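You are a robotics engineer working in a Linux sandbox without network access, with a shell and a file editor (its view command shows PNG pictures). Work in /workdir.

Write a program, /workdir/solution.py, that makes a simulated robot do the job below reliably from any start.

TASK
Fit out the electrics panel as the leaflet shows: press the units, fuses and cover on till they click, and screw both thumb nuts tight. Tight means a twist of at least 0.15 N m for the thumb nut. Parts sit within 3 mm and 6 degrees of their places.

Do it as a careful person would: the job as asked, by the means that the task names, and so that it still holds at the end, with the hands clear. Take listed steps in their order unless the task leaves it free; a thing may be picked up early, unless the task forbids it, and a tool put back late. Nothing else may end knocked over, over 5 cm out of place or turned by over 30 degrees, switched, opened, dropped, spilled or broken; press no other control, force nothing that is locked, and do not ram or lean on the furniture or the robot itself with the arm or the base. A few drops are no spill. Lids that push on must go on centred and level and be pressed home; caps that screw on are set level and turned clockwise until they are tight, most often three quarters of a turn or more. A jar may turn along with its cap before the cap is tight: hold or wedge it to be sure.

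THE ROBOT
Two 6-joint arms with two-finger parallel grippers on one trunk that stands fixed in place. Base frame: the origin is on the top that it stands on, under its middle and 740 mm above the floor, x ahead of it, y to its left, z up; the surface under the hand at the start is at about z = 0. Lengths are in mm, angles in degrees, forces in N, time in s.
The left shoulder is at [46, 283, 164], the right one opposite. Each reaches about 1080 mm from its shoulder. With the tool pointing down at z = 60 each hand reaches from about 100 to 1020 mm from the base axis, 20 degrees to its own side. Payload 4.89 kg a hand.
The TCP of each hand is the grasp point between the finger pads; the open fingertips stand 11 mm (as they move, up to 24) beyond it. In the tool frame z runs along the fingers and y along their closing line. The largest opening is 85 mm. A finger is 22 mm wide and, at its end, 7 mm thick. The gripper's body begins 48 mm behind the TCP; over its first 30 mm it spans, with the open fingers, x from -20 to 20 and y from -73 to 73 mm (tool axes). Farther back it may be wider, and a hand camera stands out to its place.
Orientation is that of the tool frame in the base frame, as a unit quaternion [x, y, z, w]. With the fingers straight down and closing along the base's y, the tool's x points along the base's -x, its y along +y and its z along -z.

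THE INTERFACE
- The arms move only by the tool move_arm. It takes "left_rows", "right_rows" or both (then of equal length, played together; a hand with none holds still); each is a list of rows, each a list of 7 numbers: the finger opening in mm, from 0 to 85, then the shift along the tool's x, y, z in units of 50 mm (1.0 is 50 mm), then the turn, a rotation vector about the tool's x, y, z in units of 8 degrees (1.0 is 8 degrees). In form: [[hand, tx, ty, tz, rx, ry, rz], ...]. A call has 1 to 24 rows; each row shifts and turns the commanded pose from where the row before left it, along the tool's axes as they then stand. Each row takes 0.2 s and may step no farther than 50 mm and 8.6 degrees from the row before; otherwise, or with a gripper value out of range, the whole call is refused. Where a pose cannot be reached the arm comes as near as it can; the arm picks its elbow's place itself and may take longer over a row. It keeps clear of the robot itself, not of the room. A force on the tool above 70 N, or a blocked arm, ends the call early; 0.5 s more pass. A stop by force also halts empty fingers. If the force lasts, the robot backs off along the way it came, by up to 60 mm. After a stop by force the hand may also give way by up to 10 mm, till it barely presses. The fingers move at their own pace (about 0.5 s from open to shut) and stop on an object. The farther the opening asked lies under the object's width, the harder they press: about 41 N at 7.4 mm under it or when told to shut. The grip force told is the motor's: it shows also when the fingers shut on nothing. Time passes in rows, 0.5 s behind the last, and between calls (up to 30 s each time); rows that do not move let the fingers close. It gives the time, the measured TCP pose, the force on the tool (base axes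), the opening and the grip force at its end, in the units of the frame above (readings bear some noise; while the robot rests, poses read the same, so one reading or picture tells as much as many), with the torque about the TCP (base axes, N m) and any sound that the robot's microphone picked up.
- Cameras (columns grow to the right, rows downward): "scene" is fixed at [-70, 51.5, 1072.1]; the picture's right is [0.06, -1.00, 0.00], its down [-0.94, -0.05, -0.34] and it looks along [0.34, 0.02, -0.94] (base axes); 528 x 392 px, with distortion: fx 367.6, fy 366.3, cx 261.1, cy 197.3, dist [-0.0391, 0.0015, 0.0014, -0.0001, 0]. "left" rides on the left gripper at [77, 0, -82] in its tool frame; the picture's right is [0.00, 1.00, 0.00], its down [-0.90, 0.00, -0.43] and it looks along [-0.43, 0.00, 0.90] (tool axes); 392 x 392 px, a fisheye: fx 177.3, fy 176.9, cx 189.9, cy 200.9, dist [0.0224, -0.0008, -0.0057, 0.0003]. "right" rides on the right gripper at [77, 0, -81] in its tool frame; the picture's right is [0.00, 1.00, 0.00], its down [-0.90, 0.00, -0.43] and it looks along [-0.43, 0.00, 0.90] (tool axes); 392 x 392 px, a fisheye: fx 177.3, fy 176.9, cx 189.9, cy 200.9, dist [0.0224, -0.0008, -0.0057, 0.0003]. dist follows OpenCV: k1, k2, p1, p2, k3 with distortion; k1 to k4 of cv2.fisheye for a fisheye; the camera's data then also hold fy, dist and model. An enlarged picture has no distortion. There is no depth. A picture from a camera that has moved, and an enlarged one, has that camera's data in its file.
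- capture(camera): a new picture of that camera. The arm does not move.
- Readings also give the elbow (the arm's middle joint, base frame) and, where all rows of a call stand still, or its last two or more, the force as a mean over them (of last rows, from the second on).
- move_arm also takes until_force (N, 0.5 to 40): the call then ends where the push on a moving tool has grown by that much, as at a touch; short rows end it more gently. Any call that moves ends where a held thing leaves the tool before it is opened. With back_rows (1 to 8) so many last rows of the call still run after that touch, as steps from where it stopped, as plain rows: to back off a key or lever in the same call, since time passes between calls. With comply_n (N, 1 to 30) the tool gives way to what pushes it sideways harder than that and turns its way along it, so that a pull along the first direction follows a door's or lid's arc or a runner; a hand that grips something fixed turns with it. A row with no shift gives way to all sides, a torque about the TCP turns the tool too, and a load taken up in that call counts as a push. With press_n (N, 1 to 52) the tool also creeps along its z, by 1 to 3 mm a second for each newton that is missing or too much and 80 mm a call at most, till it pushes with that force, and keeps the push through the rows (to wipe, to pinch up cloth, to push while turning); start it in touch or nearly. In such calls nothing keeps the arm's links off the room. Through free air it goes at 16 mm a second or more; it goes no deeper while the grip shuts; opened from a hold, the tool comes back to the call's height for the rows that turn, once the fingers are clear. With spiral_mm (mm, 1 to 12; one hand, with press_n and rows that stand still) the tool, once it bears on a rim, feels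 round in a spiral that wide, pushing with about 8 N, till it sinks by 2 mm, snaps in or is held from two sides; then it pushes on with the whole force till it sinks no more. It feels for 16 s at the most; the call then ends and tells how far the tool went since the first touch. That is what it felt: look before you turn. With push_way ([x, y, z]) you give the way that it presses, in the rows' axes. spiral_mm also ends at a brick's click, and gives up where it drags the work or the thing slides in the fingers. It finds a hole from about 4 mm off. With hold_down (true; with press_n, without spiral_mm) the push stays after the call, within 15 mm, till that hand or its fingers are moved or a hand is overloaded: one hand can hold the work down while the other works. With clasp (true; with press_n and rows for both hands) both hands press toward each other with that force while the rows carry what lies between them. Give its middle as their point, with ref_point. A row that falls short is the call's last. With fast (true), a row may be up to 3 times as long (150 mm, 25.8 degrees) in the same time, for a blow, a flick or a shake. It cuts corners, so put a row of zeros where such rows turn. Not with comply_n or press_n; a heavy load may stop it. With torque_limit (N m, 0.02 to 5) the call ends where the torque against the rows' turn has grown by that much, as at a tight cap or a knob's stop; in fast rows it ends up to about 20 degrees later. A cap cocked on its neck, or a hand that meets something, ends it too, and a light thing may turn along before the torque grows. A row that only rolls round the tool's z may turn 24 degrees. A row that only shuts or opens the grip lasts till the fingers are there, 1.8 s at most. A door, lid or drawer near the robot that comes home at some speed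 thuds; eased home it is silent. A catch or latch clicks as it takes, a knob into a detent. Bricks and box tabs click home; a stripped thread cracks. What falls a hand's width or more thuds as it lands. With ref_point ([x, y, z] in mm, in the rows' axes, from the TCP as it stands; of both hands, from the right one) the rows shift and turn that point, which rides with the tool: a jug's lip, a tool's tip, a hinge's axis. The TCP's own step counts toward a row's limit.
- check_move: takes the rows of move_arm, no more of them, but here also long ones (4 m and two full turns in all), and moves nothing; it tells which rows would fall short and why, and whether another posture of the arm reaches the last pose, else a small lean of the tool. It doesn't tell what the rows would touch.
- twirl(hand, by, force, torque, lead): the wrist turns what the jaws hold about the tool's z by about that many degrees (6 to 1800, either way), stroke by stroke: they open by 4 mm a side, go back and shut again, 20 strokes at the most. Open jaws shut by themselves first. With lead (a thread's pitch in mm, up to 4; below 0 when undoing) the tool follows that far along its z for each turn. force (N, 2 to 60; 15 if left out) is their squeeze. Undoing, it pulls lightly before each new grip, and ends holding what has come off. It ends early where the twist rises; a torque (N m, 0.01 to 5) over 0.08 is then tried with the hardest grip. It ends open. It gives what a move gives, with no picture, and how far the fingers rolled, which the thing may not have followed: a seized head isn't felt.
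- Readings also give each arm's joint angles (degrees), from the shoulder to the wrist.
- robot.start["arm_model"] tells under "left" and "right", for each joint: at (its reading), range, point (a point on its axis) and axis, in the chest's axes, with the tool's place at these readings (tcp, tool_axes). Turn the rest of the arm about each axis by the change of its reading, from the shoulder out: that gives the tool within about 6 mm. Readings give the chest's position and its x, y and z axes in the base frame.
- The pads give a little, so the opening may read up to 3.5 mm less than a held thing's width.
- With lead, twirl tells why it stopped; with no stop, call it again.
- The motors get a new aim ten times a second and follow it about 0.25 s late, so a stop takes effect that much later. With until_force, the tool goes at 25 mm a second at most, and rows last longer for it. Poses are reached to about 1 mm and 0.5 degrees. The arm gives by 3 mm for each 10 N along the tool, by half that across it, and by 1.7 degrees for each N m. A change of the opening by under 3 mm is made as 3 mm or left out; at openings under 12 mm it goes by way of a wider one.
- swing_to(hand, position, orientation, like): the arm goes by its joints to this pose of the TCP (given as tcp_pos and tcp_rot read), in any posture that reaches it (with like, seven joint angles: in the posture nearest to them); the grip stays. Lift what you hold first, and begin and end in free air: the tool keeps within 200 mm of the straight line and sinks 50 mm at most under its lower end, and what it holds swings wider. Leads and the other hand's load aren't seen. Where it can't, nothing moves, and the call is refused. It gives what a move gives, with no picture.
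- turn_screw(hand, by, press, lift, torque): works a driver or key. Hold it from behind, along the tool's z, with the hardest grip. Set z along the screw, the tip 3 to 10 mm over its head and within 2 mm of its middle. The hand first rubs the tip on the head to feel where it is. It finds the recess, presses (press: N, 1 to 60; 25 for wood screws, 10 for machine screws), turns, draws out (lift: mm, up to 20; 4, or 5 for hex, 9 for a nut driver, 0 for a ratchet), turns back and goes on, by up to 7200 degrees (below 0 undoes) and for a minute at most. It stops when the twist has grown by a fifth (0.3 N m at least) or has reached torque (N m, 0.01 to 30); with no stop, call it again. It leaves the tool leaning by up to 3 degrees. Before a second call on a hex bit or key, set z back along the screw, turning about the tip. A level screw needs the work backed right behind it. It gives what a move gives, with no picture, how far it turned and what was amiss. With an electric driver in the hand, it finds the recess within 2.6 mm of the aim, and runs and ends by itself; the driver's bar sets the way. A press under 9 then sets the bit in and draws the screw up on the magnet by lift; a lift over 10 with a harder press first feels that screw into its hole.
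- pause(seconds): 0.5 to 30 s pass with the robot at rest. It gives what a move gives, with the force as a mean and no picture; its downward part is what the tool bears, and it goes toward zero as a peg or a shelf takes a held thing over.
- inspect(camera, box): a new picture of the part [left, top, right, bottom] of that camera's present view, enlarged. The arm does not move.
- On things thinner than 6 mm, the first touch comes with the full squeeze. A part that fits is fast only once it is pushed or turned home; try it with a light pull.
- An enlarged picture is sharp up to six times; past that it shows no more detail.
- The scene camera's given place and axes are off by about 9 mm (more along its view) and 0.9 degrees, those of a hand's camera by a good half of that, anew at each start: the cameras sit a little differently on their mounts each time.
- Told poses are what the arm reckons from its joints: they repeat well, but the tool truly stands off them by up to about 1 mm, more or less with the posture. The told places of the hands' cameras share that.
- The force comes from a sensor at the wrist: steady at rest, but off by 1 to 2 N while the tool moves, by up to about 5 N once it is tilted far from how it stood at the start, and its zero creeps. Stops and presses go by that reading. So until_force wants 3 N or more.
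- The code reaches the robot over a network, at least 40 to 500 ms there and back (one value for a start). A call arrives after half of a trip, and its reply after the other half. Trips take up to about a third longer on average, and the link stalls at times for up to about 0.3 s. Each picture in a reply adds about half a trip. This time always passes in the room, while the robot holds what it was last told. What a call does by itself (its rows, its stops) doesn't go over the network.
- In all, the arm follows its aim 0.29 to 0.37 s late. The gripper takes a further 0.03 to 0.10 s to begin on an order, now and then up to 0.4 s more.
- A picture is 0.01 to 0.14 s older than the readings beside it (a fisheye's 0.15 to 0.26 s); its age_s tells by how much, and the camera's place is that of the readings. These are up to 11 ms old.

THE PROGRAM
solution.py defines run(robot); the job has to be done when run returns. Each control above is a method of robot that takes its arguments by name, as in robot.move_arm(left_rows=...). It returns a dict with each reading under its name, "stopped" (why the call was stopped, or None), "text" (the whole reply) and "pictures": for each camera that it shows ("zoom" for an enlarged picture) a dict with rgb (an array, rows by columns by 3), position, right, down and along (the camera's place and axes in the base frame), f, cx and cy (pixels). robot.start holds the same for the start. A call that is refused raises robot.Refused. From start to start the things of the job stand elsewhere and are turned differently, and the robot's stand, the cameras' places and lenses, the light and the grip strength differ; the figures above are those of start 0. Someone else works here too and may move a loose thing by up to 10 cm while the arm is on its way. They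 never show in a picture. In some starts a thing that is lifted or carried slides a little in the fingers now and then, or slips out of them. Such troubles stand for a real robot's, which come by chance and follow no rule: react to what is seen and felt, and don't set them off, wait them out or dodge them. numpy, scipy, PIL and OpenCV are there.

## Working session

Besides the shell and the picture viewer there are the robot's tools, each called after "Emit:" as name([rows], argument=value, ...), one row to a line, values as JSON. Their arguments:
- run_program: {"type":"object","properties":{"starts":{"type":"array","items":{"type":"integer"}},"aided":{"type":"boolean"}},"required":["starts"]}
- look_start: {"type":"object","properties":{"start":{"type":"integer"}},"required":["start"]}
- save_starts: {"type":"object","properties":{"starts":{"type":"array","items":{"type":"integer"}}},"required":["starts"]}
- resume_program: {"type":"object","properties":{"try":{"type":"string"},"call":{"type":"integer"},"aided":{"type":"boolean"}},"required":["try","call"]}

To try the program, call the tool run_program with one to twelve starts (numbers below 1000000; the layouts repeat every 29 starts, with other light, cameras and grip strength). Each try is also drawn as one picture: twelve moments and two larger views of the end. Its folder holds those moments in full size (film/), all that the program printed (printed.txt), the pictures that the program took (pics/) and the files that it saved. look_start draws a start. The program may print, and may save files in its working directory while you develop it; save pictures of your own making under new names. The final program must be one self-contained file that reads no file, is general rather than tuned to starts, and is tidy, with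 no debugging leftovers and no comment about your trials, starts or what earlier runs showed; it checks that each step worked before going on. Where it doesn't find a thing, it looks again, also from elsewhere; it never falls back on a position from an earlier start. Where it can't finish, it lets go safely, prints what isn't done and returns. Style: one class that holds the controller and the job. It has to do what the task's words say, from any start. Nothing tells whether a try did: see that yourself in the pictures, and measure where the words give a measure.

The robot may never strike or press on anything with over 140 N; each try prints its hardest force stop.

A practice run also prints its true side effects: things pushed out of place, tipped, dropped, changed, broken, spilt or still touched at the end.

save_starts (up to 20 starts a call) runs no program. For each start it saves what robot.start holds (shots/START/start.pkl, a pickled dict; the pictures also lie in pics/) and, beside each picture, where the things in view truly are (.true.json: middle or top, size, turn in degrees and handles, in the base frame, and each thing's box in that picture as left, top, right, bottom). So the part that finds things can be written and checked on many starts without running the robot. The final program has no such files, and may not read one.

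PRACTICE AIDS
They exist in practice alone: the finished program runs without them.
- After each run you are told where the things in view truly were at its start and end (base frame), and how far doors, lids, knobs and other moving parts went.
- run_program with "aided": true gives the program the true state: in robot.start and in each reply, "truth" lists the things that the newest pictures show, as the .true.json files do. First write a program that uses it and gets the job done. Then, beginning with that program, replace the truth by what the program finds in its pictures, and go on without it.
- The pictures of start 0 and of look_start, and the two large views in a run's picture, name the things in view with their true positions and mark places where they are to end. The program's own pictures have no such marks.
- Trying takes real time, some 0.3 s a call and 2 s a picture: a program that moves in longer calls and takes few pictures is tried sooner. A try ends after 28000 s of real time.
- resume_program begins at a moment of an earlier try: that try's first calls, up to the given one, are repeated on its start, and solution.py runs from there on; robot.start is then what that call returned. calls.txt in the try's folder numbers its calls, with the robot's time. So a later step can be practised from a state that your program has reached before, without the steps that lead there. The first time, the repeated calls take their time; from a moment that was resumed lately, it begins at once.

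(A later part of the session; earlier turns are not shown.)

```bash
cd /workdir/dev; ls; wc -l src/*; cat src/e_regions.py
```

```text
__pycache__
a.png
a.png.pk
b.png.pk
ba0.py
ba1.py
baskets.pk
build.py
c.png
cmpv.py
dev0.py
devutil.py
ed.py
gather.py
he0.pkl
kin.py
lg.sh
lib0.py
lim.pk
lint.py
m0.png
m1.png
m2.png
m3.png
m4.png
mont.py
o1.txt
o2.txt
ov.py
panel.pkl
panelfit.py
safe1.py
safe2.py
shapes0.py
sheet.py
src
src_bak1
stub.py
stub_drop.py
stub_drop2.py
stub_explore.py
t1.py
t_all.py
t_arb.py
t_c0.py
t_c1.py
t_c2.py
t_c3.py
t_c4.py
t_c5.py
t_c6.py
t_cal.py
t_cmp.py
t_col0.py
t_dims.py
t_ev.py
t_fix.py
t_fix2.py
t_flip.py
t_fx.py
t_grip.py
t_grip2.py
t_guard.py
t_guard2.py
t_guard3.py
t_init.py
t_label.py
t_leaf.py
t_leaf2.py
t_light.py
t_map.py
t_one.py
t_ortho.py
t_pad.py
t_plan.py
t_prof.py
t_q.py
t_q2.py
t_search.py
t_show.py
t_show2.py
t_spot.py
t_spot2.py
t_stand.py
t_stud.py
t_train.py
t_train2.py
t_tray.py
t_tri.py
t_view.py
t_why.py
tr.sh
truth.py
truth.txt
two.sh
wrap.py
x_arm.py
x_drag.py
x_rough.py
   295 src/a_geom.py
   118 src/b_edge.py
   169 src/c_arm.py
   140 src/d_things.py
   211 src/e_regions.py
    80 src/f_grasp.py
   234 src/m_move.py
   322 src/n_look.py
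   528 src/o_hold.py
   179 src/p_fit.py
    78 src/q_job.py
  2354 total


# ----------------------------------------------------------------------------
# Finding shapes by their colours. A sight is a view whose pixels tell, for each
# colour, how much they speak for (+1) or against (-1) a surface of that colour.
# ----------------------------------------------------------------------------

COLOUR_WEIGHTS = np.float32([  # for each of the COLOURS, the weights of the terms in colour_terms
    (6.6, 7.1, 13.8, -1.9, -19.5, -3.3, 12.9, 0.2, 19.8, 1.4, 2.4, -0.2, -0.8, 2.9, 4.9, -1.1),
    (4.4, 6.1, -3.3, -1.3, -14.6, 3.2, 5.4, 7.8, -9.8, 0.8, 7.7, 4.1, -0.7, -1.0, 4.1, 2.2),
    (-0.5, -0.9, 14.5, -1.3, 7.8, 0.1, 0.4, 4.3, 8.1, -4.4, 1.9, 5.6, -0.1, -2.2, -6.4, 0.6),
    (-1.5, 5.9, 10.2, 0.2, 7.1, -1.1, 4.3, 5.4, 4.8, 3.1, 2.5, 1.9, -0.1, -0.7, -1.5, 0.8),
    (-2.5, -1.6, -2.3, 5.3, 0.8, -1.8, 8.6, -21.0, 2.8, 2.2, -5.9, -2.1, 0.6, 2.8, -0.4, 1.8),
    (-4.2, -3.7, -9.8, 0.5, 4.7, 2.6, -6.8, 1.7, 3.6, -2.7, -6.6, -3.8, 1.8, -2.6, -2.4, 1.3),
    (-3.3, -7.7, -1.8, -2.0, 7.8, 3.0, 5.7, 7.2, 2.9, -3.8, -0.8, 3.6, -0.3, -1.7, 2.1, 1.7),
    (2.2, -18.7, -4.4, -1.0, -1.5, -2.5, -9.1, -15.7, -6.4, -3.4, -1.7, -0.4, -0.7, 7.2, 3.1, -5.1),
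    (-1.3, 13.5, -17.0, 1.5, 7.4, -0.1, -21.4, 10.2, -25.7, 6.9, 0.6, -8.5, 0.3, -4.6, -3.6, -2.2)])
GROUND = [COLOURS.index("mat"), COLOURS.index("wood")]
WARM = [COLOURS.index("orange"), COLOURS.index("yellow")]  # these look alike where they shine and so are pale
GROUND_CHROMA = np.array([(-0.21, -0.15), (0.18, -0.26)])


def chroma(rgb):
    """Two numbers for the colour, whatever the brightness, and one for the brightness."""
    logs = np.log(rgb.astype(np.float32) + 12)
    return logs @ np.float32([[1, 0, 1 / 3], [-1, -1, 1 / 3], [0, 1, 1 / 3]])


def colour_cast(views):
    """How the colours of the mat and the board differ in these pictures from those under white light."""
    pixels = np.vstack([chroma(view.rgb[::6, ::6]).reshape(-1, 3)[:, :2] for view in views])
    cast = np.zeros(2)
    for width in (0.12, 0.09, 0.07, 0.06, 0.06):
        misses = pixels[:, None] - GROUND_CHROMA - cast
        weights = np.exp(-np.sum(misses ** 2, 2) / (2 * width ** 2))
        cast += np.einsum("ij,ijk->k", weights, misses) / weights.sum()
    return cast


def colour_terms(view, cast):
    """For each pixel: terms made of its colour, its brightness and that of the ground round it."""
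    c = chroma(cv2.GaussianBlur(view.rgb, (0, 0), 0.8)) - np.float32([*cast, 4.7])
    few = c[::8, ::8]
    ground = np.exp(-np.sum((few[..., None, :2] - GROUND_CHROMA) ** 2, -1) / (2 * 0.06 ** 2))
    sums = np.dstack([(ground * (few[..., 2:] - [-0.15, 0.15])).sum(-1), ground.sum(-1)])
    sums = cv2.GaussianBlur(sums, (0, 0), 8) + 0.2 * sums.mean((0, 1)) + [0, 1e-3]
    lit = cv2.resize(np.float32(sums[..., 0] / sums[..., 1]), c.shape[1::-1])
    u, v, b = np.moveaxis(c, -1, 0)
    s, d = np.hypot(u, v), b - lit
    return np.dstack([np.ones_like(u), u, v, b, s, d, u * u, u * v, v * v, u * b, v * b, s * b, b * b, u * d, v * d,
                      d * d])


def evidence(view, cast):
    if "evidence" not in view.tones:
        terms = colour_terms(view, cast)
        shares = softmax(terms @ COLOUR_WEIGHTS.T, -1)
        shares[..., WARM] += shares[..., WARM[::-1]] * (terms[..., 4:5] < 0.35)
        ground = shares[..., GROUND].sum(-1, keepdims=True)
        odds = np.log((shares + 0.02) / (ground + 0.3 * (1 - ground - shares).clip(0) + 0.02))
        view.tones["evidence"] = np.ascontiguousarray((odds / 3).clip(-1, 1).transpose(2, 0, 1)[:GROUND[0]])
    return view.tones["evidence"]


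def silhouette(view, solids):
    """Which pixels the solids cover, as far as they are wholly before the camera."""
    mask = np.zeros(view.rgb.shape[:2], np.uint8)
    for corners in (s.corners.reshape(-1, 3) for s in solids):
        if apply(inverse(view.camera), corners)[:, 2].min() > 20:
            cv2.fillConvexPoly(mask, cv2.convexHull(project(view, corners).astype(np.int32)), 1)
    return mask > 0


def rays_to_height(view, pixels, height):
    """The points at that height which the pixels show."""
    rays = np.insert((pixels - view.centre) / view.f, 2, 1, axis=-1) @ view.camera[:3, :3].T
    return view.camera[:3, 3] + rays * (height - view.camera[2, 3]) / rays[..., 2:]


def steepness(view):
    return np.sqrt(sum(np.sum(cv2.Sobel(tone(view, 0.8), cv2.CV_32F, *order) ** 2, 2)
                       for order in ((1, 0), (0, 1)))) / 8


def dotted(view, points, width):
    """Which pixels lie round the points, within the width (mm)."""
    mask, uv = np.zeros(view.rgb.shape[:2], np.uint8), project(view, points)
    for u, v in uv[in_picture(view, uv, -8)].round().astype(int):
        cv2.circle(mask, (int(u), int(v)), round(width * view.f / view.camera[2, 3] * 1.2), 1, -1)
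    return mask > 0


def changes(view, before, cast, parts):
    """The view with only those colours and edges that have come since the earlier view and are not the parts'."""
    pixels = np.stack(np.meshgrid(*map(np.arange, view.rgb.shape[1::-1])), -1).astype(float)
    uv = project(before, rays_to_height(view, pixels, PANEL_TOP))
    now = evidence(view, cast)
    then = np.array([cv2.dilate(sample(one, uv), np.ones((5, 5))) for one in evidence(before, cast)])
    steep = steepness(view)
    fresh = (2 - 2.6 * cv2.dilate(sample(steepness(before), uv), np.ones((3, 3))) / (steep + 0.004)).clip(0, 1)
    for part in sorted(parts, key=lambda part: apply(part.pose, part.shape.hull)[:, 2].max()):
        skin, solids = part.shape.skin, placed(part.shape.solids, part.pose)
        m = visible_edges(part.shape, part.pose, view)
        for colour in set(skin.colours):
            then[colour, dotted(view, apply(part.pose, skin.points[skin.colours == colour]), 3.5)] = 1
        printed = silhouette(view, [s for s in solids if s.colour == "light"])
        fresh[silhouette(view, solids)], fresh[printed], then[COLOURS.index("dark"), printed] = 1, 0, 0.5
        ticks = np.linspace(-2, 2, 5)[:, None, None] * part.shape.edges.ways[m.index] @ part.pose[:3, :3].T
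        fresh[dotted(view, (m.world + ticks).reshape(-1, 3), 1.4)] = 0
    edges = cv2.GaussianBlur(fresh * steep ** 4 / (steep ** 4 + 0.03 ** 4), (0, 0), 3)
    maps = np.minimum(now, 0) + np.maximum((now - then) / 2, 1.5 * edges * now).clip(0, 1)
    before.tones.clear()
    return Record(**{**vars(view), "tones": {"evidence": maps}, "fresh": fresh})


def alike(one, other):
    """Whether two colours may be taken for each other."""
    return one == other or {one, other} == {"dark", "light"}


def sight(view, cast, point, radius, blur, solids, size=96):
    """The evidence round the point, blurred by so many mm. What the robot or the solids hide counts for nothing,
    nor does their colour where they lie behind."""
    eye = view.camera[:3, 3]
    distance = np.linalg.norm(point - eye)
    camera = frame(eye, point - eye, view.camera[:3, 0])
    grid = np.stack(np.meshgrid(*[np.linspace(-radius, radius, size)] * 2), -1)
    plane = point + grid @ camera[:3, :2].T
    uv = project(view, plane)
    some = plane[1::3, 1::3].reshape(-1, 3)
    blind = hidden(some, eye, view.screens, 2.0) | shaded(some, eye, *view.arms)
    known = np.ones((GROUND[0], len(some)), bool)
    for s in solids:
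        if gaps(eye + np.linspace(0, 1.8, 25)[:, None] * (point - eye), [s]).min() < 1.5 * radius + 20:
            front = hidden(some, eye, [s], 1.0)
            blind |= front
            if COLOURS.index(s.colour) < len(known) and view.fresh is None:
                known[COLOURS.index(s.colour)] &= ~hidden(eye + 1.8 * (some - eye), eye, [s], 1.0)

    def full(mask):
        return mask.reshape(size // 3, -1).repeat(3, 0).repeat(3, 1)

    shown = in_picture(view, uv, 1) & ~full(blind)
    shown[[0, -1]] = shown[:, [0, -1]] = False
    maps = [sample(plain, uv) * shown for plain in evidence(view, cast)]
    sigma = blur * size / (2 * radius)
    maps = [cv2.GaussianBlur(np.where(full(sure), one, np.minimum(one, 0)), (0, 0), sigma)
            for one, sure in zip(maps, known)]
    shades = sample(tone(view, max(0.8, 0.7 * radius / size * view.f / distance)), uv)
    du, dv = (cv2.Sobel(shades, cv2.CV_32F, *order) / 8 for order in ((1, 0), (0, 1)))
    streaks = np.dstack([np.sum(dv * dv - du * du, 2), -2 * np.sum(du * dv, 2)])
    streaks *= (shown * freshness(view, uv) / (np.sum(du * du + dv * dv, 2) + 0.07 ** 2))[..., None]
    return Record(f=distance * (size - 1) / (2 * radius), size=size, camera=camera, distance=distance,
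                  streaks=cv2.GaussianBlur(streaks, (0, 0), sigma) * np.hypot(sigma, 1), maps=np.vstack(maps),
                  shown=shown[size // 3:-size // 3, size // 3:-size // 3].mean())


def seen_in(s, poses, points):
    """The poses in the sight's frame, the direction toward its eye in theirs, and the points' pixels and nearness."""
    A = np.float32(inverse(s.camera) @ poses)
    v = A[:, :3, :3] @ points.T + A[:, :3, 3:]
    toward = unit(-np.einsum("mij,mi->mj", A[:, :3, :3], v.mean(2))).astype(np.float32)
    near = 1 / np.maximum(v[:, 2], 1)
    u, w = ((v[:, i] * near * np.float32(s.f) + np.float32(s.size - 1) / 2).clip(0, s.size - 1) for i in (0, 1))
    return A, toward, u, w, near


def coverage(skin, poses, sights):
    """For each pose: the evidence summed over the shape as the sights show it, and the shape's area in them."""
    total = np.zeros((2, len(poses)))
    for s in sights:
        _, toward, u, w, near = seen_in(s, poses, skin.points)
        areas = np.maximum(toward @ skin.facing.T, 0) * skin.seen[(toward @ DIRECTIONS.T).argmax(1)] * near ** 2
        found = cv2.remap(s.maps, u, w + np.float32(skin.colours * s.size), cv2.INTER_LINEAR)
        total += np.array([np.sum(areas * found, 1), areas.sum(1)]) * s.distance ** 2
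    return total


def likeness(sketch, poses, sights):
    """For each pose: how well the streaks in the sights run along the shape's edges (1 at best)."""
    total = np.zeros(len(poses))
    for s in sights:
        A, toward, u, w, _ = seen_in(s, poses, sketch.points)
        du, dw = np.moveaxis(A[:, :2, :3] @ sketch.ways.T, 1, 0)
        found = cv2.remap(s.streaks, u, w, cv2.INTER_LINEAR)
        along = (found[..., 0] * (du * du - dw * dw) + found[..., 1] * 2 * du * dw) / (du * du + dw * dw + 1e-6)
        lengths = sketch.lengths[(toward @ DIRECTIONS.T).argmax(1)]
        total += np.sum(lengths * along.clip(-0.3, 1), 1) / (0.7 * lengths.sum(1) + 0.3 * sketch.usual)
    return total / len(sights)


def jittered(poses, spread, random):
    steps = random.normal(size=(len(poses), 6)) * spread * random.uniform(0.2, 1.2, (len(poses), 1))
    result = poses.copy()
    result[:, :3, :3] = turn(steps[:, 3:]) @ poses[:, :3, :3]
    result[:, :3, 3] += steps[:, :3]
    return result


def climb(merit, poses, spread, counts, random, tries=6):
    """Improves ever fewer of the best poses by ever smaller random steps. Returns them, the best first."""
    merits = merit(poses)
    for count, scale in zip(counts, np.geomspace(1, 0.25, len(counts))):
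        best = np.argsort(-merits)[:count]
        poses, merits = poses[best], merits[best]
        trials = jittered(poses.repeat(tries, 0), np.multiply(spread, scale), random)
        gains = merit(trials).reshape(-1, tries)
        better = gains.max(1) > merits
        poses[better] = trials.reshape(-1, tries, 4, 4)[better, gains.argmax(1)[better]]
        merits = np.maximum(merits, gains.max(1))
    return poses[np.argsort(-merits)], -np.sort(-merits)
```

```bash
cd /workdir/dev; cat src/n_look.py
```

```text
    def vantages(self, hand, point, radius, count, part):
        """Tool poses from which the hand's camera sees a ball round the point from different sides."""
        options, choices = [], itertools.product(range(0, 360, 30), (0, -50, 50, -95, 95), (28, 12), (0, 80))
        for yaw, bearing, slant, farther in choices:
            way = turn(Z * (yaw + bearing)) @ turn(Y * -slant) @ Z
            T = self.camera_at(hand, point + (225 + radius / 2 + farther) * way, yaw)
            q = solve_arm(hand, T)
            if q is not None:
                aside = angle_between(-way, (T @ self.mount[hand])[:3, 2]) + radius / 3
                options.append((T, q, way, slant / 4 - farther / 10 - 2 * max(aside - 45, 0)))
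        if not options:
            return []
        poses, joints, ways, merits = (np.array(column) for column in zip(*options))
        merits += self.random.normal(0, 8 * misses_at(part, point), len(merits))
        merits[self.room(hand, joints, hand_balls(85), self.obstacles(), self.joints(OTHER[hand])) < 24] = -np.inf
        ring = point + np.c_[outline(6) * min(radius * 0.6, 25), np.full(6, 5)]
        tall = [s for s in self.obstacles(but=part) if s.corners[..., 2].max() > 60]
        chosen, last, spread = [], self.joints(hand), np.full(len(poses), 42.0)
        while len(chosen) < count:
            worth = merits + spread - np.abs((joints - last) * JOINT_SWING).max(1) / (30 if chosen else 60)
            best = worth.argmax()
            if worth[best] < -60:
                break
            eye = (poses[best] @ self.mount[hand])[:3, 3]
            merits[best] = -np.inf
            if np.mean(hidden(ring, eye, tall) | shaded(ring, eye, *self.arms_in_view(hand, joints[best]))) < 0.3:
                chosen.append(poses[best])
                last, spread = joints[best], np.minimum(spread, angle_between(ways, ways[best]))
        return chosen

    def tour(self, hand, point, radius, part):
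        """Takes the hand to up to three vantages of a ball round the point, and yields at each."""
        self.make_room(hand, point)
        for T in self.vantages(hand, point, radius, 3, part):
            try:
                self.go(hand, T, 85, exact=1.9)
            except RuntimeError:
                self.trouble()
                continue
            yield

    def survey(self):
        """Pictures of the whole table from above. Each further survey takes them from somewhat other places."""
        views, shift = [], self.random.uniform(-30, 30, 3) * bool(self.cast)
        for hand, place in STATIONS:
            under = np.array([*place, 0.0])
            self.make_room(hand, under)
            self.go(hand, self.camera_at(hand, under + 400 * Z + shift, 0), 85, exact=1.9)
            views += [self.look(hand, under + [30, aside, 0], 175) for aside in (-135, 135)]
        return views

    def panel_views(self, hand, panel):
        """Pairs of pictures of the panel, with the hand turned differently for each."""
        self.make_room(hand, panel[:3, 3])
        pairs = []
        for yaw, ahead, aside in ((-75, -25, 120), (-15, -70, -50), (25, -70, 40), (95, -5, -120)):
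            place = apply(panel, (ahead, -aside * SIDE[hand], 300))
            self.go(hand, self.camera_at(hand, place, -yaw * SIDE[hand]), 85, exact=1.9)
            pairs.append([self.look(hand, apply(panel, spot), 95) for spot in PANEL_SPOTS])
        return pairs

    def compare(self, part, earlier):
        """Takes some of the first views again, to see what has come since and is not another part."""
        views, others = [], [other for other in self.parts if other is not part and other.pose is not None]
        for before in earlier:
            hand = before.hand
            self.make_room(hand, before.tool[:3, 3])
            if np.abs(difference(before.tool, self.tool(hand))).max() > 2:
                self.go(hand, before.tool, 85, exact=1.0)
            views.append(changes(self.look(hand, *before.ball), before, self.cast[hand], others))
        return views

    def first_views_of(self, part, hand, count):
        """Of the hand's first views, so many that show the part's place best, in the order in which they were taken."""
        point = part.pose[:3, 3]
        tall = self.obstacles(but=part, near=(point, 200))
        views = [view for view in self.first_views if view.hand == hand and in_picture(view, project(view, point), 25)
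                 and not hidden(point[None] + 5 * Z, view.camera[:3, 3], tall + view.screens)[0]]
        ranks = np.argsort([np.linalg.norm(view.ball[0] - point) + view.ball[1] for view in views])
        return [views[i] for i in sorted(ranks[:count])]

    def on_panel(self, point, margin):
        return gaps(point * [1, 1, 0] + Z * (PANEL_TOP - 5), placed(BOARD[:1], self.panel["right"])) < margin

    def sights(self, views, point, radius, blur, solids=(), size=96):
        """The sights of the point in those views that show it."""
        views = [view for view in views if in_picture(view, project(view, point), -radius * view.f / 900)]
        sights = [sight(view, self.cast[view.hand], point, radius, blur, solids, size) for view in views]
        return [s for s in sights if s.shown > 0.15]

    def find_fixture(self, model, views, middle, spread, solids):
        """Where a big thing that stands level is, within the spread (x, y, yaw) of the middle."""
        point = middle + model.hull.mean(0)
        sights = self.sights(views, point, max(spread) + max(model.size) / 2 + 30, 5, solids, 144)
        poses = np.array([pose(middle + [x, y, 0], turn(Z * yaw))
                          for x, y, yaw in self.random.uniform(-1, 1, (500, 3)) * spread])
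        scale = coverage(model.skin, poses, sights)[1].mean() * np.mean([s.shown for s in sights] or 0) + 1000

        def merit(some):
            astray = (np.abs(np.c_[some[:, :2, 3] - middle[:2], turn_of(some)[:, 2]]) - spread).clip(0).sum(1)
            return coverage(model.skin, some,
                            sights)[0] / scale + 2 * likeness(model.sketch, some, sights) - astray / 10

        poses, merits = climb(merit, poses, (16, 16, 0, 0, 0, 3), (24, 16, 10, 8, 6, 4, 4, 3, 3), self.random)
        return poses[0], merits[0]

    def calibrate(self, hand, panel, pairs):
        """Finds from the pairs of views how the hand's camera truly sits, and the panel as this arm reckons it."""
        seen = []
        for views in pairs:
            sights = [s for view, spot in zip(views, PANEL_SPOTS)
                      for s in self.sights([view], apply(panel, spot), 105, 1.5, size=144)]
            poses = jittered(panel[None].repeat(300, 0), (8, 8, 8, 0.2, 0.2, 1.5), self.random)
            poses, _ = climb(lambda some: coverage(PANEL.skin, some, sights)[0], poses, (2.5, 2.5, 4, 0.3, 0.3, 0.8),
                             (12, 8, 6, 4, 4, 3, 3, 3), self.random)
            T, borne = fit_edges(PANEL, poses[0], views, (2.5, 2, 1.5, 1, 1, 0.8), play=0.05, slack=(30,) * 6)
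            if borne > 0.4:
                seen.append((views[0].tool, inverse(views[0].camera) @ T))
        if len(seen) < 3:
            raise RuntimeError(f"the {hand} camera did not make out the panel")

        def unpack(x):
            return nudged(self.told_mount[hand], x[:6]), pose((x[6], x[7], 0), turn(Z * x[8]))

        def misses(x):
            mount, T = unpack(x)
            of_panel = [difference(tool @ mount @ there, T) / ([0.6] * 3 + [0.12] * 3) for tool, there in seen]
            of_pads = [(apply(mount @ there, tips) - tips).ravel() / 0.15 for there in pads]
            return np.concatenate([*of_panel, x[:6] / ([8] * 3 + [0.7] * 3), *of_pads])

        pads, tips = [], np.array([[0, 30, 10], [0, -30, 10]])
        x = least_squares(misses, np.r_[np.zeros(6), panel[:2, 3], turn_of(panel)[2]]).x
        self.mount[hand] = unpack(x)[0]
        for opening in (66, 50):
            self.grip(hand, opening)
            self.rest(hand)
            view = self.look(hand, self.tool(hand)[:3, 3], 48)
            view.screens = []
            T, borne = self.refit(pad_shape(self.opening(hand)), view.tool, view, 1.2, (2, 2, 2, 0.3, 0.3, 0.3))
            self.say("pads", hand, round(borne, 2), difference(inverse(view.tool) @ T, np.eye(4)))
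            if borne > 0.5:
                pads.append(inverse(view.camera) @ T)
        self.mount[hand], self.panel[hand] = unpack(least_squares(misses, x).x)

    def refit(self, model, T, view, reach, slack):
        """Fits a shape that is nearly at T to one view. The slack is along the axes of the tool that took it."""
        shifts = np.vstack([np.zeros(2), outline(6) * 1.4 * reach]) @ view.camera[:3, :2].T
        fits = [fit_edges(model, T, [view], reach * np.array([1.4, 1, 0.8, 0.6, 0.5]), 0.05, slack, view.tool[:3, :3],
                          moved(T, shift))
                for shift in shifts]
        return max(fits, key=lambda fit: fit[1] - 0.004 * np.sum((difference(fit[0], T)[:3] / max(slack[:3])) ** 2))

    def settled(self, model, poses, ground):
        """The poses raised or lowered till the shape rests on the ground."""
        points = model.hull[::len(model.hull) // 60 + 1] @ poses[:, :3, :3].transpose(0, 2, 1) + poses[:, None, :3, 3]
        result = poses.copy()
        result[:, 2, 3] -= (points[..., 2] - heights(points, ground)).min(1)
        return result

    def guesses(self, point, spread, count):
        """Ways in which a part may lie near the point: mostly on one of its faces, else leaning."""
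        faces = turn([0 * X, 0 * X, 180 * X, 90 * X, -90 * X, 90 * Y, -90 * Y])
        leans = self.random.normal(0, 25, (count, 3)) * (self.random.random((count, 1)) < 0.6)
        poses = np.tile(pose(point), (count, 1, 1))
        poses[:, :3, :3] = (turn(Z * self.random.uniform(0, 360, (count, 1))) @ turn(leans)
                            @ faces[self.random.integers(len(faces), size=count)])
        poses[:, :2, 3] += self.random.normal(0, spread / 2, (count, 2))
        return poses

    def search(self, part, views, point, spread, fine):
        """The pose near the point that best explains the views, and how well it does (0 to 1)."""
        model, radius = part.shape, part.radius
        solids = self.obstacles(but=part, near=(point, 250))
        ground = [s for s in solids if gaps(point, [s]) < radius + spread + 10
                  and s.corners[..., 2].max() < point[2] + radius]
        screens = [s for s in solids if COLOURS.index(s.colour) not in GROUND]
        sights = self.sights(views, point, 1.25 * radius + spread + 5, radius / 14, screens)
        if not sights:
            return None, 0.0
        scale, allowance = len(sights) * np.prod(model.size) ** (2 / 3), 0.0 if views[0].fresh is None else 0.18
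        homes = [self.panel[views[0].hand] @ T for T in [part.home, part.seat if part.entered else None]
                 if T is not None]
        homes = [T for T in homes if np.linalg.norm(T[:3, 3] - point) < radius]

        def sunk(T):
            at_home = any(np.linalg.norm((T - home)[:3, 3]) < 6 for home in homes)
            return 0.0 if at_home else np.mean(gaps(apply(T, model.skin.points), screens) < -3 * fine)

        def merit(poses):
            hovering = np.abs(poses[:, 2, 3] - self.settled(model, poses, ground)[:, 2, 3])
            for T in homes:
                hovering = np.minimum(hovering, np.linalg.norm(poses[:, :3, 3] - T[:3, 3], axis=1))
            return (coverage(model.skin, poses, sights)[0] / scale + 1.5 * likeness(model.sketch, poses, sights)
                    - 0.2 * np.log1p((hovering / (4 + radius / 8)) ** 2))

        poses = np.array([*self.settled(model, self.guesses(point, spread, 700), ground), *homes * 3])
        step = radius / 10 + spread / 5
        poses, _ = climb(merit, poses, (step, step, step, 14, 14, 14), (70, 50, 40, 30, 24, 20, 16, 16), self.random)
        if not fine:
            colour = np.divide(*coverage(model.skin, poses[:1], sights))[0]
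            quality = 0.6 * colour + likeness(model.sketch, poses[:1], sights)[0]
            return poses[0], quality - 1.5 * sunk(poses[0]) + allowance
        views = [Record(**{**vars(view), "screens": view.screens + self.screens(part, point)}) for view in views]
        reaches = np.array([3, 2.2, 1.6, 1.2, 1, 0.8]) * np.clip(radius / 25, 0.6, 1.4)
        fits = [fit_edges(model, T, views, reaches) for T in distinct(part, poses)[:5] + homes]
        poses, borne = map(np.array, zip(*fits))
        best = np.argmax(borne + 0.3 * merit(poses))
        colour = np.divide(*coverage(model.skin, poses, sights))[best]
        quality = min(borne[best] + 0.5 * colour, 2.4 * borne[best], 0.8 + 2 * colour)
        return poses[best], quality - 2 * sunk(poses[best]) + allowance

    def in_work_area(self, points):
        """Which points lie on the mat and within the robot's reach, not behind the basket or the leaflet."""
        x, y, _ = apply(inverse(self.panel["right"]), points).T
        return (points[:, 0] > 20) & (y > -540) & (y < 560) & (x < np.where(np.abs(y) < 140, 185, 330))

    def resting_places(self, part, view, pixels, solids):
        """Where the part's middle is if it shows at these pixels and rests on something."""
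        clearance = np.sort(part.shape.size)[:2].mean() / 2
        points = np.array([rays_to_height(view, pixels, height + clearance) for height in range(130, -1, -2)])
        low = [s for s in solids if s.corners[..., 2].max() < 130]
        grounded = heights(points, low) >= points[..., 2] - clearance - 0.1
        return points[grounded.argmax(0), np.arange(len(pixels))]

    def blobs(self, part, views):
        """Places where the views show a patch of about the part's size and colour, the clearest first."""
        skin, solids, size = part.shape.skin, self.obstacles(but=part), np.sort(part.shape.size)
        areas = np.bincount(skin.colours, np.linalg.norm(skin.facing, axis=1))
        found = []
        for view, colour in itertools.product(views, np.flatnonzero(areas > 0.2 * areas.sum())):
            eye, name = view.camera[:3, 3], COLOURS[colour]
            masks = [s for s in solids[len(ROOM):] if alike(s.colour, name) and view.fresh is None]
            masks += view.screens + STAND + self.fixtures["basket"] + self.fixtures["leaflet"]
            shown = evidence(view, self.cast[view.hand])[colour].clip(0) * ~silhouette(view, masks)
            sigma = np.sqrt(size[1] * size[2]) / 3 * view.f / eye[2]
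            response = cv2.GaussianBlur(shown, (0, 0), sigma) - cv2.GaussianBlur(shown, (0, 0), 2 * sigma)
            peaks = np.argwhere((response > 0.04) & (response == cv2.dilate(response, np.ones((9, 9)))))
            points = self.resting_places(part, view, peaks[:, ::-1], solids)
            fine = self.in_work_area(points) & ~shaded(points, eye, *view.arms)
            fine &= ~hidden(points, eye, self.fixtures["basket"] + self.fixtures["leaflet"], 3.0)
            found += zip(response[tuple(peaks[fine].T)] * (0.3 if name == "dark" and colour != areas.argmax() else 1),
                         points[fine])
        places = []
        for _, point in sorted(found, key=lambda blob: -blob[0]):
            if all(np.linalg.norm(point - other) > 0.7 * part.radius + 4 for other in places):
                places.append(point)
        return places

    def spot(self, part, views):
        """Finds roughly how the part lies, if the views show it."""
        best = 0.3
        for rank, point in enumerate(self.blobs(part, views)[:6]):
            T, quality = self.search(part, views, point, 3 + part.radius / 4, fine=False)
            if quality > 0.18 and views[0].fresh is not None:
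                closer, borne = self.search(part, views, T[:3, 3], 6, fine=True)
                T, quality = closer if borne > 0.45 else T, (quality + 2 * max(borne, 0)) / 3
            if T is not None:
                quality -= 0.2 * misses_at(part, T[:3, 3]) + 0.02 * rank
            if quality > best:
                best, part.pose, part.examined = quality, T, False
        self.note_spot(part, best)

    def spot_parts(self, views):
        """Looks for the missing parts, the large ones first so that nothing small is seen in them."""
        for part in sorted(self.parts, key=lambda part: -np.sort(part.shape.size)[1:].prod()):
            if part.pose is None:
                self.spot(part, views)

    def place_fixtures(self, views, panel):
        """Enters the panel with its board, and the leaflet and the basket that stand by it."""
        solids = placed(STRUCTURE, panel)
        leaflet, _ = self.find_fixture(LEAFLET_FOOT, views, apply(panel, (166, 10, 0)), (16, 70, 4), solids)
        basket, _ = self.find_fixture(BASKET, views, apply(panel, (0, 530, 0)), (120, 60, 6), solids)
        self.fixtures.update(room=placed(ROOM, panel) + STAND, unseen=[], panel=solids,
                             leaflet=placed(LEAFLET, leaflet), basket=placed(BASKET.solids, basket))

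    def explore(self):
        """Finds the panel and what stands round it, calibrates both cameras on it, and finds the parts."""
        views = self.survey()
        self.cast = {hand: colour_cast([view for view in views if view.hand == hand]) for hand in HANDS}
        panel, quality = self.find_fixture(PLATE, views, np.array([340.0, -20, 0]), (110, 220, 20), STAND)
        self.say("plate", panel[:2, 3], round(quality, 2))
        if quality < 0.8:
            raise RuntimeError("the panel was not found")
        self.place_fixtures(views, panel)
        self.first_views = list(views)
        for hand in ("right", "left"):
            pairs = self.panel_views(hand, panel)
            self.calibrate(hand, panel, pairs)
            self.first_views += sum(pairs, [])
        for view in self.first_views:
            view.camera = view.tool @ self.mount[view.hand]
        self.place_fixtures(views, between(self.panel["left"], self.panel["right"], 0.5))
        self.keep(views)
        self.spot_parts(views)
        for view in self.first_views:
            view.tones.clear()

    def find_again(self, part):
        """Looks for a part round where it was last, and if that fails all over the table. One that has been carried
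        may lie on the dark panel, where it is best seen as a change."""
        point, part.last_at, seat = part.last_at, None, self.panel["right"] @ part.seat
        if part.entered and misses_at(part, seat[:3, 3]) < 2:
            part.pose = seat
        elif point is not None:
            hand = self.hands_for(point)[0]
            if part.picks and self.on_panel(point, 70):
                of_panel = [view for view in self.first_views[2 * len(STATIONS):] if view.hand == hand]
                self.spot(part, self.compare(part, of_panel))
            if part.pose is None:
                self.spot_parts([self.look(hand, point, 150) for _ in self.tour(hand, point, 150, part)])
        if part.pose is None and part.snags % 3 != 2:
            self.spot(part, self.compare(part, self.first_views))
        if part.pose is None:
            views = self.survey()
            for other in self.parts:
                if not other.fitted:
                    other.pose = None
            self.spot_parts(views)
        if part.pose is None:
            raise RuntimeError("it is nowhere to be seen")
```

```bash
cd /workdir/dev; cat t_why.py; cat t_label.py; cat t_train2.py; cat t_spot2.py; cat devutil.py; ls ../data ../data2; cat stub_explore.py
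```

```text
from devutil import *
G=load(); globals().update(G); np.set_printoptions(suppress=True,precision=1,linewidth=200)
rows=[]
for n,name in eval(sys.argv[1]):
    D,j=offline2(G,n); V=D['survey']; j.note_spot=lambda *a:0
    for v in V: v.fresh=None
    j.place_fixtures(V,between(j.panel['left'],j.panel['right'],.5))
    p=[p for p in j.parts if p.name==name][0]; t=np.array([t for t in D['truth'] if kind(t)==name][0]['centre'])
    for o in sorted(j.parts, key=lambda part: -np.sort(part.shape.size)[1:].prod()):
        if o is p: break
        j.spot(o,V)
    B=j.blobs(p,V); d=[np.linalg.norm(b-t) for b in B]
    T,q=j.search(p,V,t,3+p.radius/4,False); S=j.sights(V,t,1.25*p.radius+12,p.radius/14)
    print(n,name,'cast',j.cast['right']*100,'blobs',len(B),'near rank',np.argmin(d) if d else None,round(min(d,default=0)),'q',round(q,2),'err',round(np.linalg.norm(T[:3,3]-t)),'colour',np.divide(*coverage(p.shape.skin,T[None],S)).round(2),'like %.2f'%likeness(p.shape.sketch,T[None],S)[0],'fine %.2f'%j.search(p,V,t,6,True)[1])
    W=sorted([v for v in V if in_picture(v,project(v,t),30)],key=lambda v:np.linalg.norm(v.camera[:3,3]-t))[:2]; row=[]
    c=np.bincount(p.shape.skin.colours).argmax()
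    for v in (W*2)[:2]:
        u,w=project(v,t); k=int(p.radius*3*v.f/400); crop=lambda im:cv2.resize(cv2.getRectSubPix(im,(2*k,2*k),(u,w)),(250,250),interpolation=cv2.INTER_CUBIC)
        row+=[crop(v.rgb),crop(np.dstack([np.uint8(evidence(v,j.cast[v.hand])[c]*127+127)]*3))]
    rows.append(np.hstack(row))
cv2.imwrite('/tmp/a.png',np.vstack(rows)[:,:,::-1])
# labelled pixels from fitted poses
from devutil import *
G=load(); globals().update(G)
init={}
for f in glob.glob('/workdir/data/init_*.pk'): init.update(pickle.load(open(f,'rb')))
def cast_rays(v,uv,solids):
    eye=v.camera[:3,3]; rays=np.c_[(uv-v.centre)/v.f,np.ones(len(uv))]@v.camera[:3,:3].T; best=np.full(len(uv),np.inf); who=np.full(len(uv),-1)
    for i,s in enumerate(solids):
        rate=rays@s.normals.T; rate=np.where(np.abs(rate)<1e-9,1e-9,rate); c=(s.offsets-eye@s.normals.T)/rate
        a=np.where(rate<0,c,0).max(1); b=np.where(rate>0,c,1e9).min(1); hit=(a<b)&(a<best); best[hit]=a[hit]; who[hit]=i
    return who,eye+rays*np.minimum(best,1e4)[:,None]
rows=[]
for n in starts()[int(sys.argv[1])::2]:
    D,j=offline(G,n); items=[]; bad=[]
    for i,(t,V) in enumerate(D['close']):
        k=kind(t)
        if (n,i) in init and init[n,i][2]>(.33 if 'nut' in k or 'relay' in k else .42) and abs(angle_between(init[n,i][1][:3,2],Z)-t['tilt'])<7: items.append((k,init[n,i][1],V))
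    good=[T[:3,3] for k,T,V in items]
    for t in D['truth']:
        if kind(t) and min(np.linalg.norm(np.array(good)-t['centre'],axis=1))>6:
            r=np.linalg.norm(t['size'])+10; bad.append(box('x',(r,r),(0,t['foot_top_z'][1]+5),t['centre'][:2]))
        if 'leaflet' in t['name']: bad.append(box('x',(230,460),(0,270),t['centre'][:2]))
        if 'basket' in t['name']: bad.append(box('x',(350,290),(0,150),t['centre'][:2]))
    for v in D['all']:
        P=j.panel[v.hand]; S=[]; own=[]
        for k,T,V in items:
            ss=placed(SHAPES[k].solids,T); S+=ss; own+=[(k,T)]*len(ss)
        np_=len(S); pan=placed(PANEL.solids+PLATE.solids,P); S+=pan; n2=len(S)
        b=placed(BOARD,P); b[0].colour='x'; S+=b+bad+[box('mat',(760,1230),(-5,0),(380,P[1,3]+85))]
        for s in v.screens+STAND: S.append(Record(**{**vars(s),'colour':'x'}))
        g=np.stack(np.meshgrid(*[np.arange(3,390,5)]*2),-1); who,pt=cast_rays(v,g.reshape(-1,2).astype(float),S)
        col=np.array([COLOURS.index(s.colour) if s.colour in COLOURS else -1 for s in S]+[-1])[who]
        for i in range(np_):
            if own[i][0]=='ignition unit': col[(who==i)&(apply(inverse(own[i][1]),pt)[:,2]>24.5)]=-1
        q=apply(inverse(P),pt); col[(who==n2-1)&(q[:,0]<-66)]=-1
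        col[shaded(pt,v.camera[:3,3],v.arms[0],v.arms[1]+10)]=-1
        L=col.reshape(g.shape[:2]).astype(np.float32); k3=np.ones((3,3),np.uint8); ok=(cv2.erode(L,k3)==cv2.dilate(L,k3))&(L>=0)
        im=colour_terms(v,j.cast[v.hand])[g[...,1],g[...,0]][...,[1,2,3,5]]; src=np.where(who<np_,0,np.where(who<n2,1,2)).reshape(ok.shape)
        near=cv2.dilate(np.uint8(src==0),np.ones((9,9),np.uint8))>0; ok&=j.random.random(ok.shape)<np.maximum(np.choose(src,[1,.15,.04]),near*.2)
        rows.append(np.c_[im[ok],np.zeros(ok.sum()),L[ok],src[ok],np.full(ok.sum(),n)])
R=np.vstack(rows).astype(np.float32); np.save(f'/workdir/data/pix{sys.argv[1]}.npy',R); print(np.bincount(R[:,5].astype(int)))
from devutil import *
from scipy.optimize import minimize
G=load('a','e'); globals().update(G); np.set_printoptions(suppress=True,precision=2,linewidth=200)
R=np.vstack([np.load(f'/workdir/data/pix{i}.npy') for i in(0,1)]); rs=np.random.default_rng(0)
y=R[:,5].astype(int); idx=np.concatenate([rs.choice(np.flatnonzero((y==k)&((R[:,6]==0)|(rs.random(len(y))<.25)|(k>6))),m) for k,m in enumerate([22000,16000,6000,5000,8000,7000,5000,22000,26000])])
R=R[idx]; y=y[idx]
M=np.array([[1, 0, 1 / 3], [-1, -1, 1 / 3], [0, 1, 1 / 3]])
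def feats(R,aug,share):
    c=R[:,:3].astype(float)+[0,0,4.7]; lit=R[:,2]-R[:,3]
    cast=rs.normal(0,.06,(len(R),3))*[1,1,0]
    rgb=np.exp((c+cast)@np.linalg.inv(M))-12
    sheen=np.isin(y,(2,3,5,6))*(rs.random(len(R))<share*np.where(y==5,.9,.45))*rs.uniform(0,1.4,len(R))*((np.exp(lit+4.7)-12).clip(1)/255)**2.2
    rgb=255*((rgb.clip(0)/255)**2.2+sheen[:,None])**(1/2.2)
    g=np.where(rs.random(len(R))<share,np.exp(rs.uniform(0,1,len(R))*(0.45-lit).clip(0,.7)),1)
    c2=np.log((rgb*g[:,None]).clip(0,255)+12)@M-cast-[0,0,4.7]; c2=np.where(((g>1)|(sheen>0))[:,None],c2,R[:,:3]); lit=lit+np.log(g)*.92
    u,v,b,d=(np.c_[c2,c2[:,2]-lit]+aug*rs.normal(0,1,(len(R),4))*[.02,.02,.1,.05]).T; s=np.hypot(u,v)
    return np.c_[np.ones(len(u)),u,v,b,s,d,u*u,u*v,v*v,u*b,v*b,s*b,b*b,u*d,v*d,d*d]
def train(F,y,lam=2e-6):
    Y1=np.eye(9)[y]*.99+.01/9
    def f(w):
        W=w.reshape(-1,9); a=F@W; a-=a.max(1,keepdims=True); p=np.exp(a); z=p.sum(1,keepdims=True); p/=z
        return -(Y1*(a-np.log(z))).sum()/len(y)+lam*w@w,(F.T@(p-Y1)).ravel()/len(y)+2*lam*w
    return minimize(f,np.zeros(F.shape[1]*9),jac=True,method='L-BFGS-B',options=dict(maxiter=500)).x.reshape(-1,9)
print('lit',np.percentile(R[:,2]-R[:,3],[1,10,50,90,99]))
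for k in (): print(COLOURS[k],np.percentile(R[y==k,:4],[2,50,98],axis=0))
W=train(feats(R,1,.3),y); W-=W.mean(1,keepdims=True)
for name,w in (('old',COLOUR_WEIGHTS.T),('new',W)):
    for sh in (0,1):
        p=(feats(R,0,sh)@w).argmax(1); print(name,sh,np.array([(p[y==k]==k).mean() for k in range(9)]))
np.save('/tmp/W.npy',W)
from devutil import *
G=load(); globals().update(G); np.set_printoptions(suppress=True,precision=1,linewidth=200); Q={}
class J(PanelFitter):
    def note_spot(s,part,q): part.q=q
for n in map(int,sys.argv[1:]):
    D,j=offline2(G,n); j.__class__=J; V=[v for v in D['survey'] if v.f>150]
    for v in V: v.fresh=None
    j.place_fixtures(V,between(j.panel['left'],j.panel['right'],.5))
    j.spot_parts(V)
    for p in j.parts:
        ts=[t for t in D['truth'] if kind(t)==p.name]; dist=lambda T:min(np.linalg.norm(T[:3,3]-t['centre']) for t in ts)
        if p.pose is None or dist(p.pose)>max(6,p.radius*.4): print(n,p.name,p.pose is not None and round(dist(p.pose)),round(p.q,2))
        else: Q.setdefault(p.name,[]).append(p.q)
print(' '.join(f'{k[:7]} {min(v):.2f}/{np.median(v):.2f}' for k,v in Q.items()))
import sys,pickle,glob,os,time,json
os.environ.setdefault('OMP_NUM_THREADS','1')
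sys.path.insert(0,'/workdir/dev')
def source(names=()):
    return ''.join(open(f).read() for f in sorted(glob.glob('/workdir/dev/src/*.py')) if not names or f.split('/')[-1][0] in names)
def load(*names):
    import linecache
    s=source(names); g={'__name__':'sol'}; fn='<sol%s>'%''.join(names)
    linecache.cache[fn]=(len(s),None,s.splitlines(True),fn)
    exec(compile(s,fn,'exec'),g); g.pop('__name__')
    return g
def start_number(): return int(os.getcwd().split('start')[-1].split('_')[0])
def truth_of(n):
    T={}
    for c in ['scene','left','right']:
        for t in json.load(open(f'/workdir/shots/{n%29}/pics/000_{c}.true.json'))['things']:
            if 'centre' in t: T[(t['name'],tuple(t['centre']))]=t
    return list(T.values())
class Spy:
    """wraps the robot and keeps the newest truth"""
    def __init__(s,robot): s.r=robot; s.start=robot.start; s.Refused=robot.Refused; s.truth=None; s.calls=0; s.ever={}
    def __getattr__(s,k):
        f=getattr(s.r,k)
        def g(**a):
            r=f(**a); s.calls+=1
            if r.get('truth'):
                s.truth=r['truth']; L=s.truth['things'] if isinstance(s.truth,dict) else s.truth
                for t in L:
                    if any(k in t['name'] for k in ('basket','board','leaflet')) and 'centre' in t:
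                        o=s.ever.get((t['name'],))
                        if o and max(abs(a-b) for a,b in zip(o['centre'],t['centre']))>0.9: print(f"[{s.calls}] STOP moved",t['name'],o['centre'],t['centre'],file=open('log.txt','a'))
                    if 'centre' in t: s.ever[(t['name'],)+(tuple(round(c/40) for c in t['centre']) if 'nut' in t['name'] else ())]=t
            return r
        return g
def offline(g,n):
    import numpy as np
    D=pickle.load(open(f'/workdir/data/{n}.pkl','rb')); j=g['PanelFitter'].__new__(g['PanelFitter'])
    j.random=np.random.default_rng(0); j.told_mount=D['told']; j.mount=dict(D['told']); j.panel={}; j.parts=g['new_parts'](); j.fixtures={'room':g['ROOM']+g['STAND']}
    j.cast={h:g['colour_cast']([v for v in D['survey'] if v.hand==h]) for h in g['HANDS']}
    D['all']=D['survey']+[v for h in D['cal'] for p in D['cal'][h] for v in p]+[v for t,V in D['close'] for v in V]
    f=f'/workdir/data/cal{n}.pk'
    if os.path.exists(f) and g.get('CAL',True):
        j.mount,j.panel=pickle.load(open(f,'rb'))
        for v in D['all']: v.camera=v.tool@j.mount[v.hand]
    return D,j
def offline2(g,n):
    import numpy as np
    if not os.path.exists(f'/workdir/data2/{n}.pkl'):
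        D,j=offline(g,n); D['survey']=[v for v in D['survey'] if v.f>150]; return D,j
    D=pickle.load(open(f'/workdir/data2/{n}.pkl','rb')); j=g['PanelFitter'].__new__(g['PanelFitter'])
    j.random=np.random.default_rng(0); j.told_mount=D['told']; j.mount=D['mount']; j.panel=D['panel']; j.parts=g['new_parts'](); j.fixtures={'room':g['ROOM']+g['STAND']}
    j.cast={h:g['colour_cast']([v for v in D['survey'] if v.hand==h]) for h in g['HANDS']}
    return D,j
def starts(): return sorted(int(os.path.basename(f)[:-4]) for f in glob.glob('/workdir/data/*.pkl'))
def draw(g,items,v,k=2):
    import cv2,numpy as np
    im=cv2.resize(v.rgb,None,fx=k,fy=k,interpolation=cv2.INTER_CUBIC)
    for model,T in items:
        for p in g['visible_edges'](model,T,v).uv: cv2.circle(im,tuple(np.round(((p+.5)*k-.5)*16).astype(int)),10*k,(255,0,255),-1,cv2.LINE_AA,4)
    return im

def kind(t):
    n=t['name']
    for a,b in(('ignition','ignition unit'),('regulator','regulator'),('flasher','flasher'),('relay','relay'),('cover','cover'),('bike','battery'),('clamp','clamp bar'),('nut','thumb nut')):
        if a in n: return b
    if 'blade' in n: return n.split()[0]+' fuse'
../data:
0.pkl
1.pkl
10.pkl
12.pkl
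14.pkl
16.pkl
2.pkl
21.pkl
3.pkl
4.pkl
5.pkl
6.pkl
7.pkl
9.pkl
cal0.pk
cal1.pk
cal10.pk
cal12.pk
cal14.pk
cal16.pk
cal2.pk
cal21.pk
cal3.pk
cal4.pk
cal5.pk
cal6.pk
cal7.pk
cal9.pk
init_0.pk
init_7.pk
pix.npy
pix0.npy
pix1.npy

../data2:
0.pkl
1.pkl
10.pkl
101.pkl
11.pkl
12.pkl
13.pkl
14.pkl
15.pkl
16.pkl
17.pkl
18.pkl
19.pkl
2.pkl
20.pkl
208.pkl
21.pkl
211.pkl
22.pkl
222.pkl
238.pkl
241.pkl
25.pkl
271.pkl
294.pkl
3.pkl
4.pkl
49.pkl
5.pkl
51.pkl
52.pkl
53.pkl
55.pkl
56.pkl
57.pkl
6.pkl
7.pkl
8.pkl
9.pkl
import sys; sys.path.insert(0,'/workdir/dev')
from dev0 import *
def run(robot):
    j=make(robot)
    try: j.explore()
    except RuntimeError as e: print(e)
```

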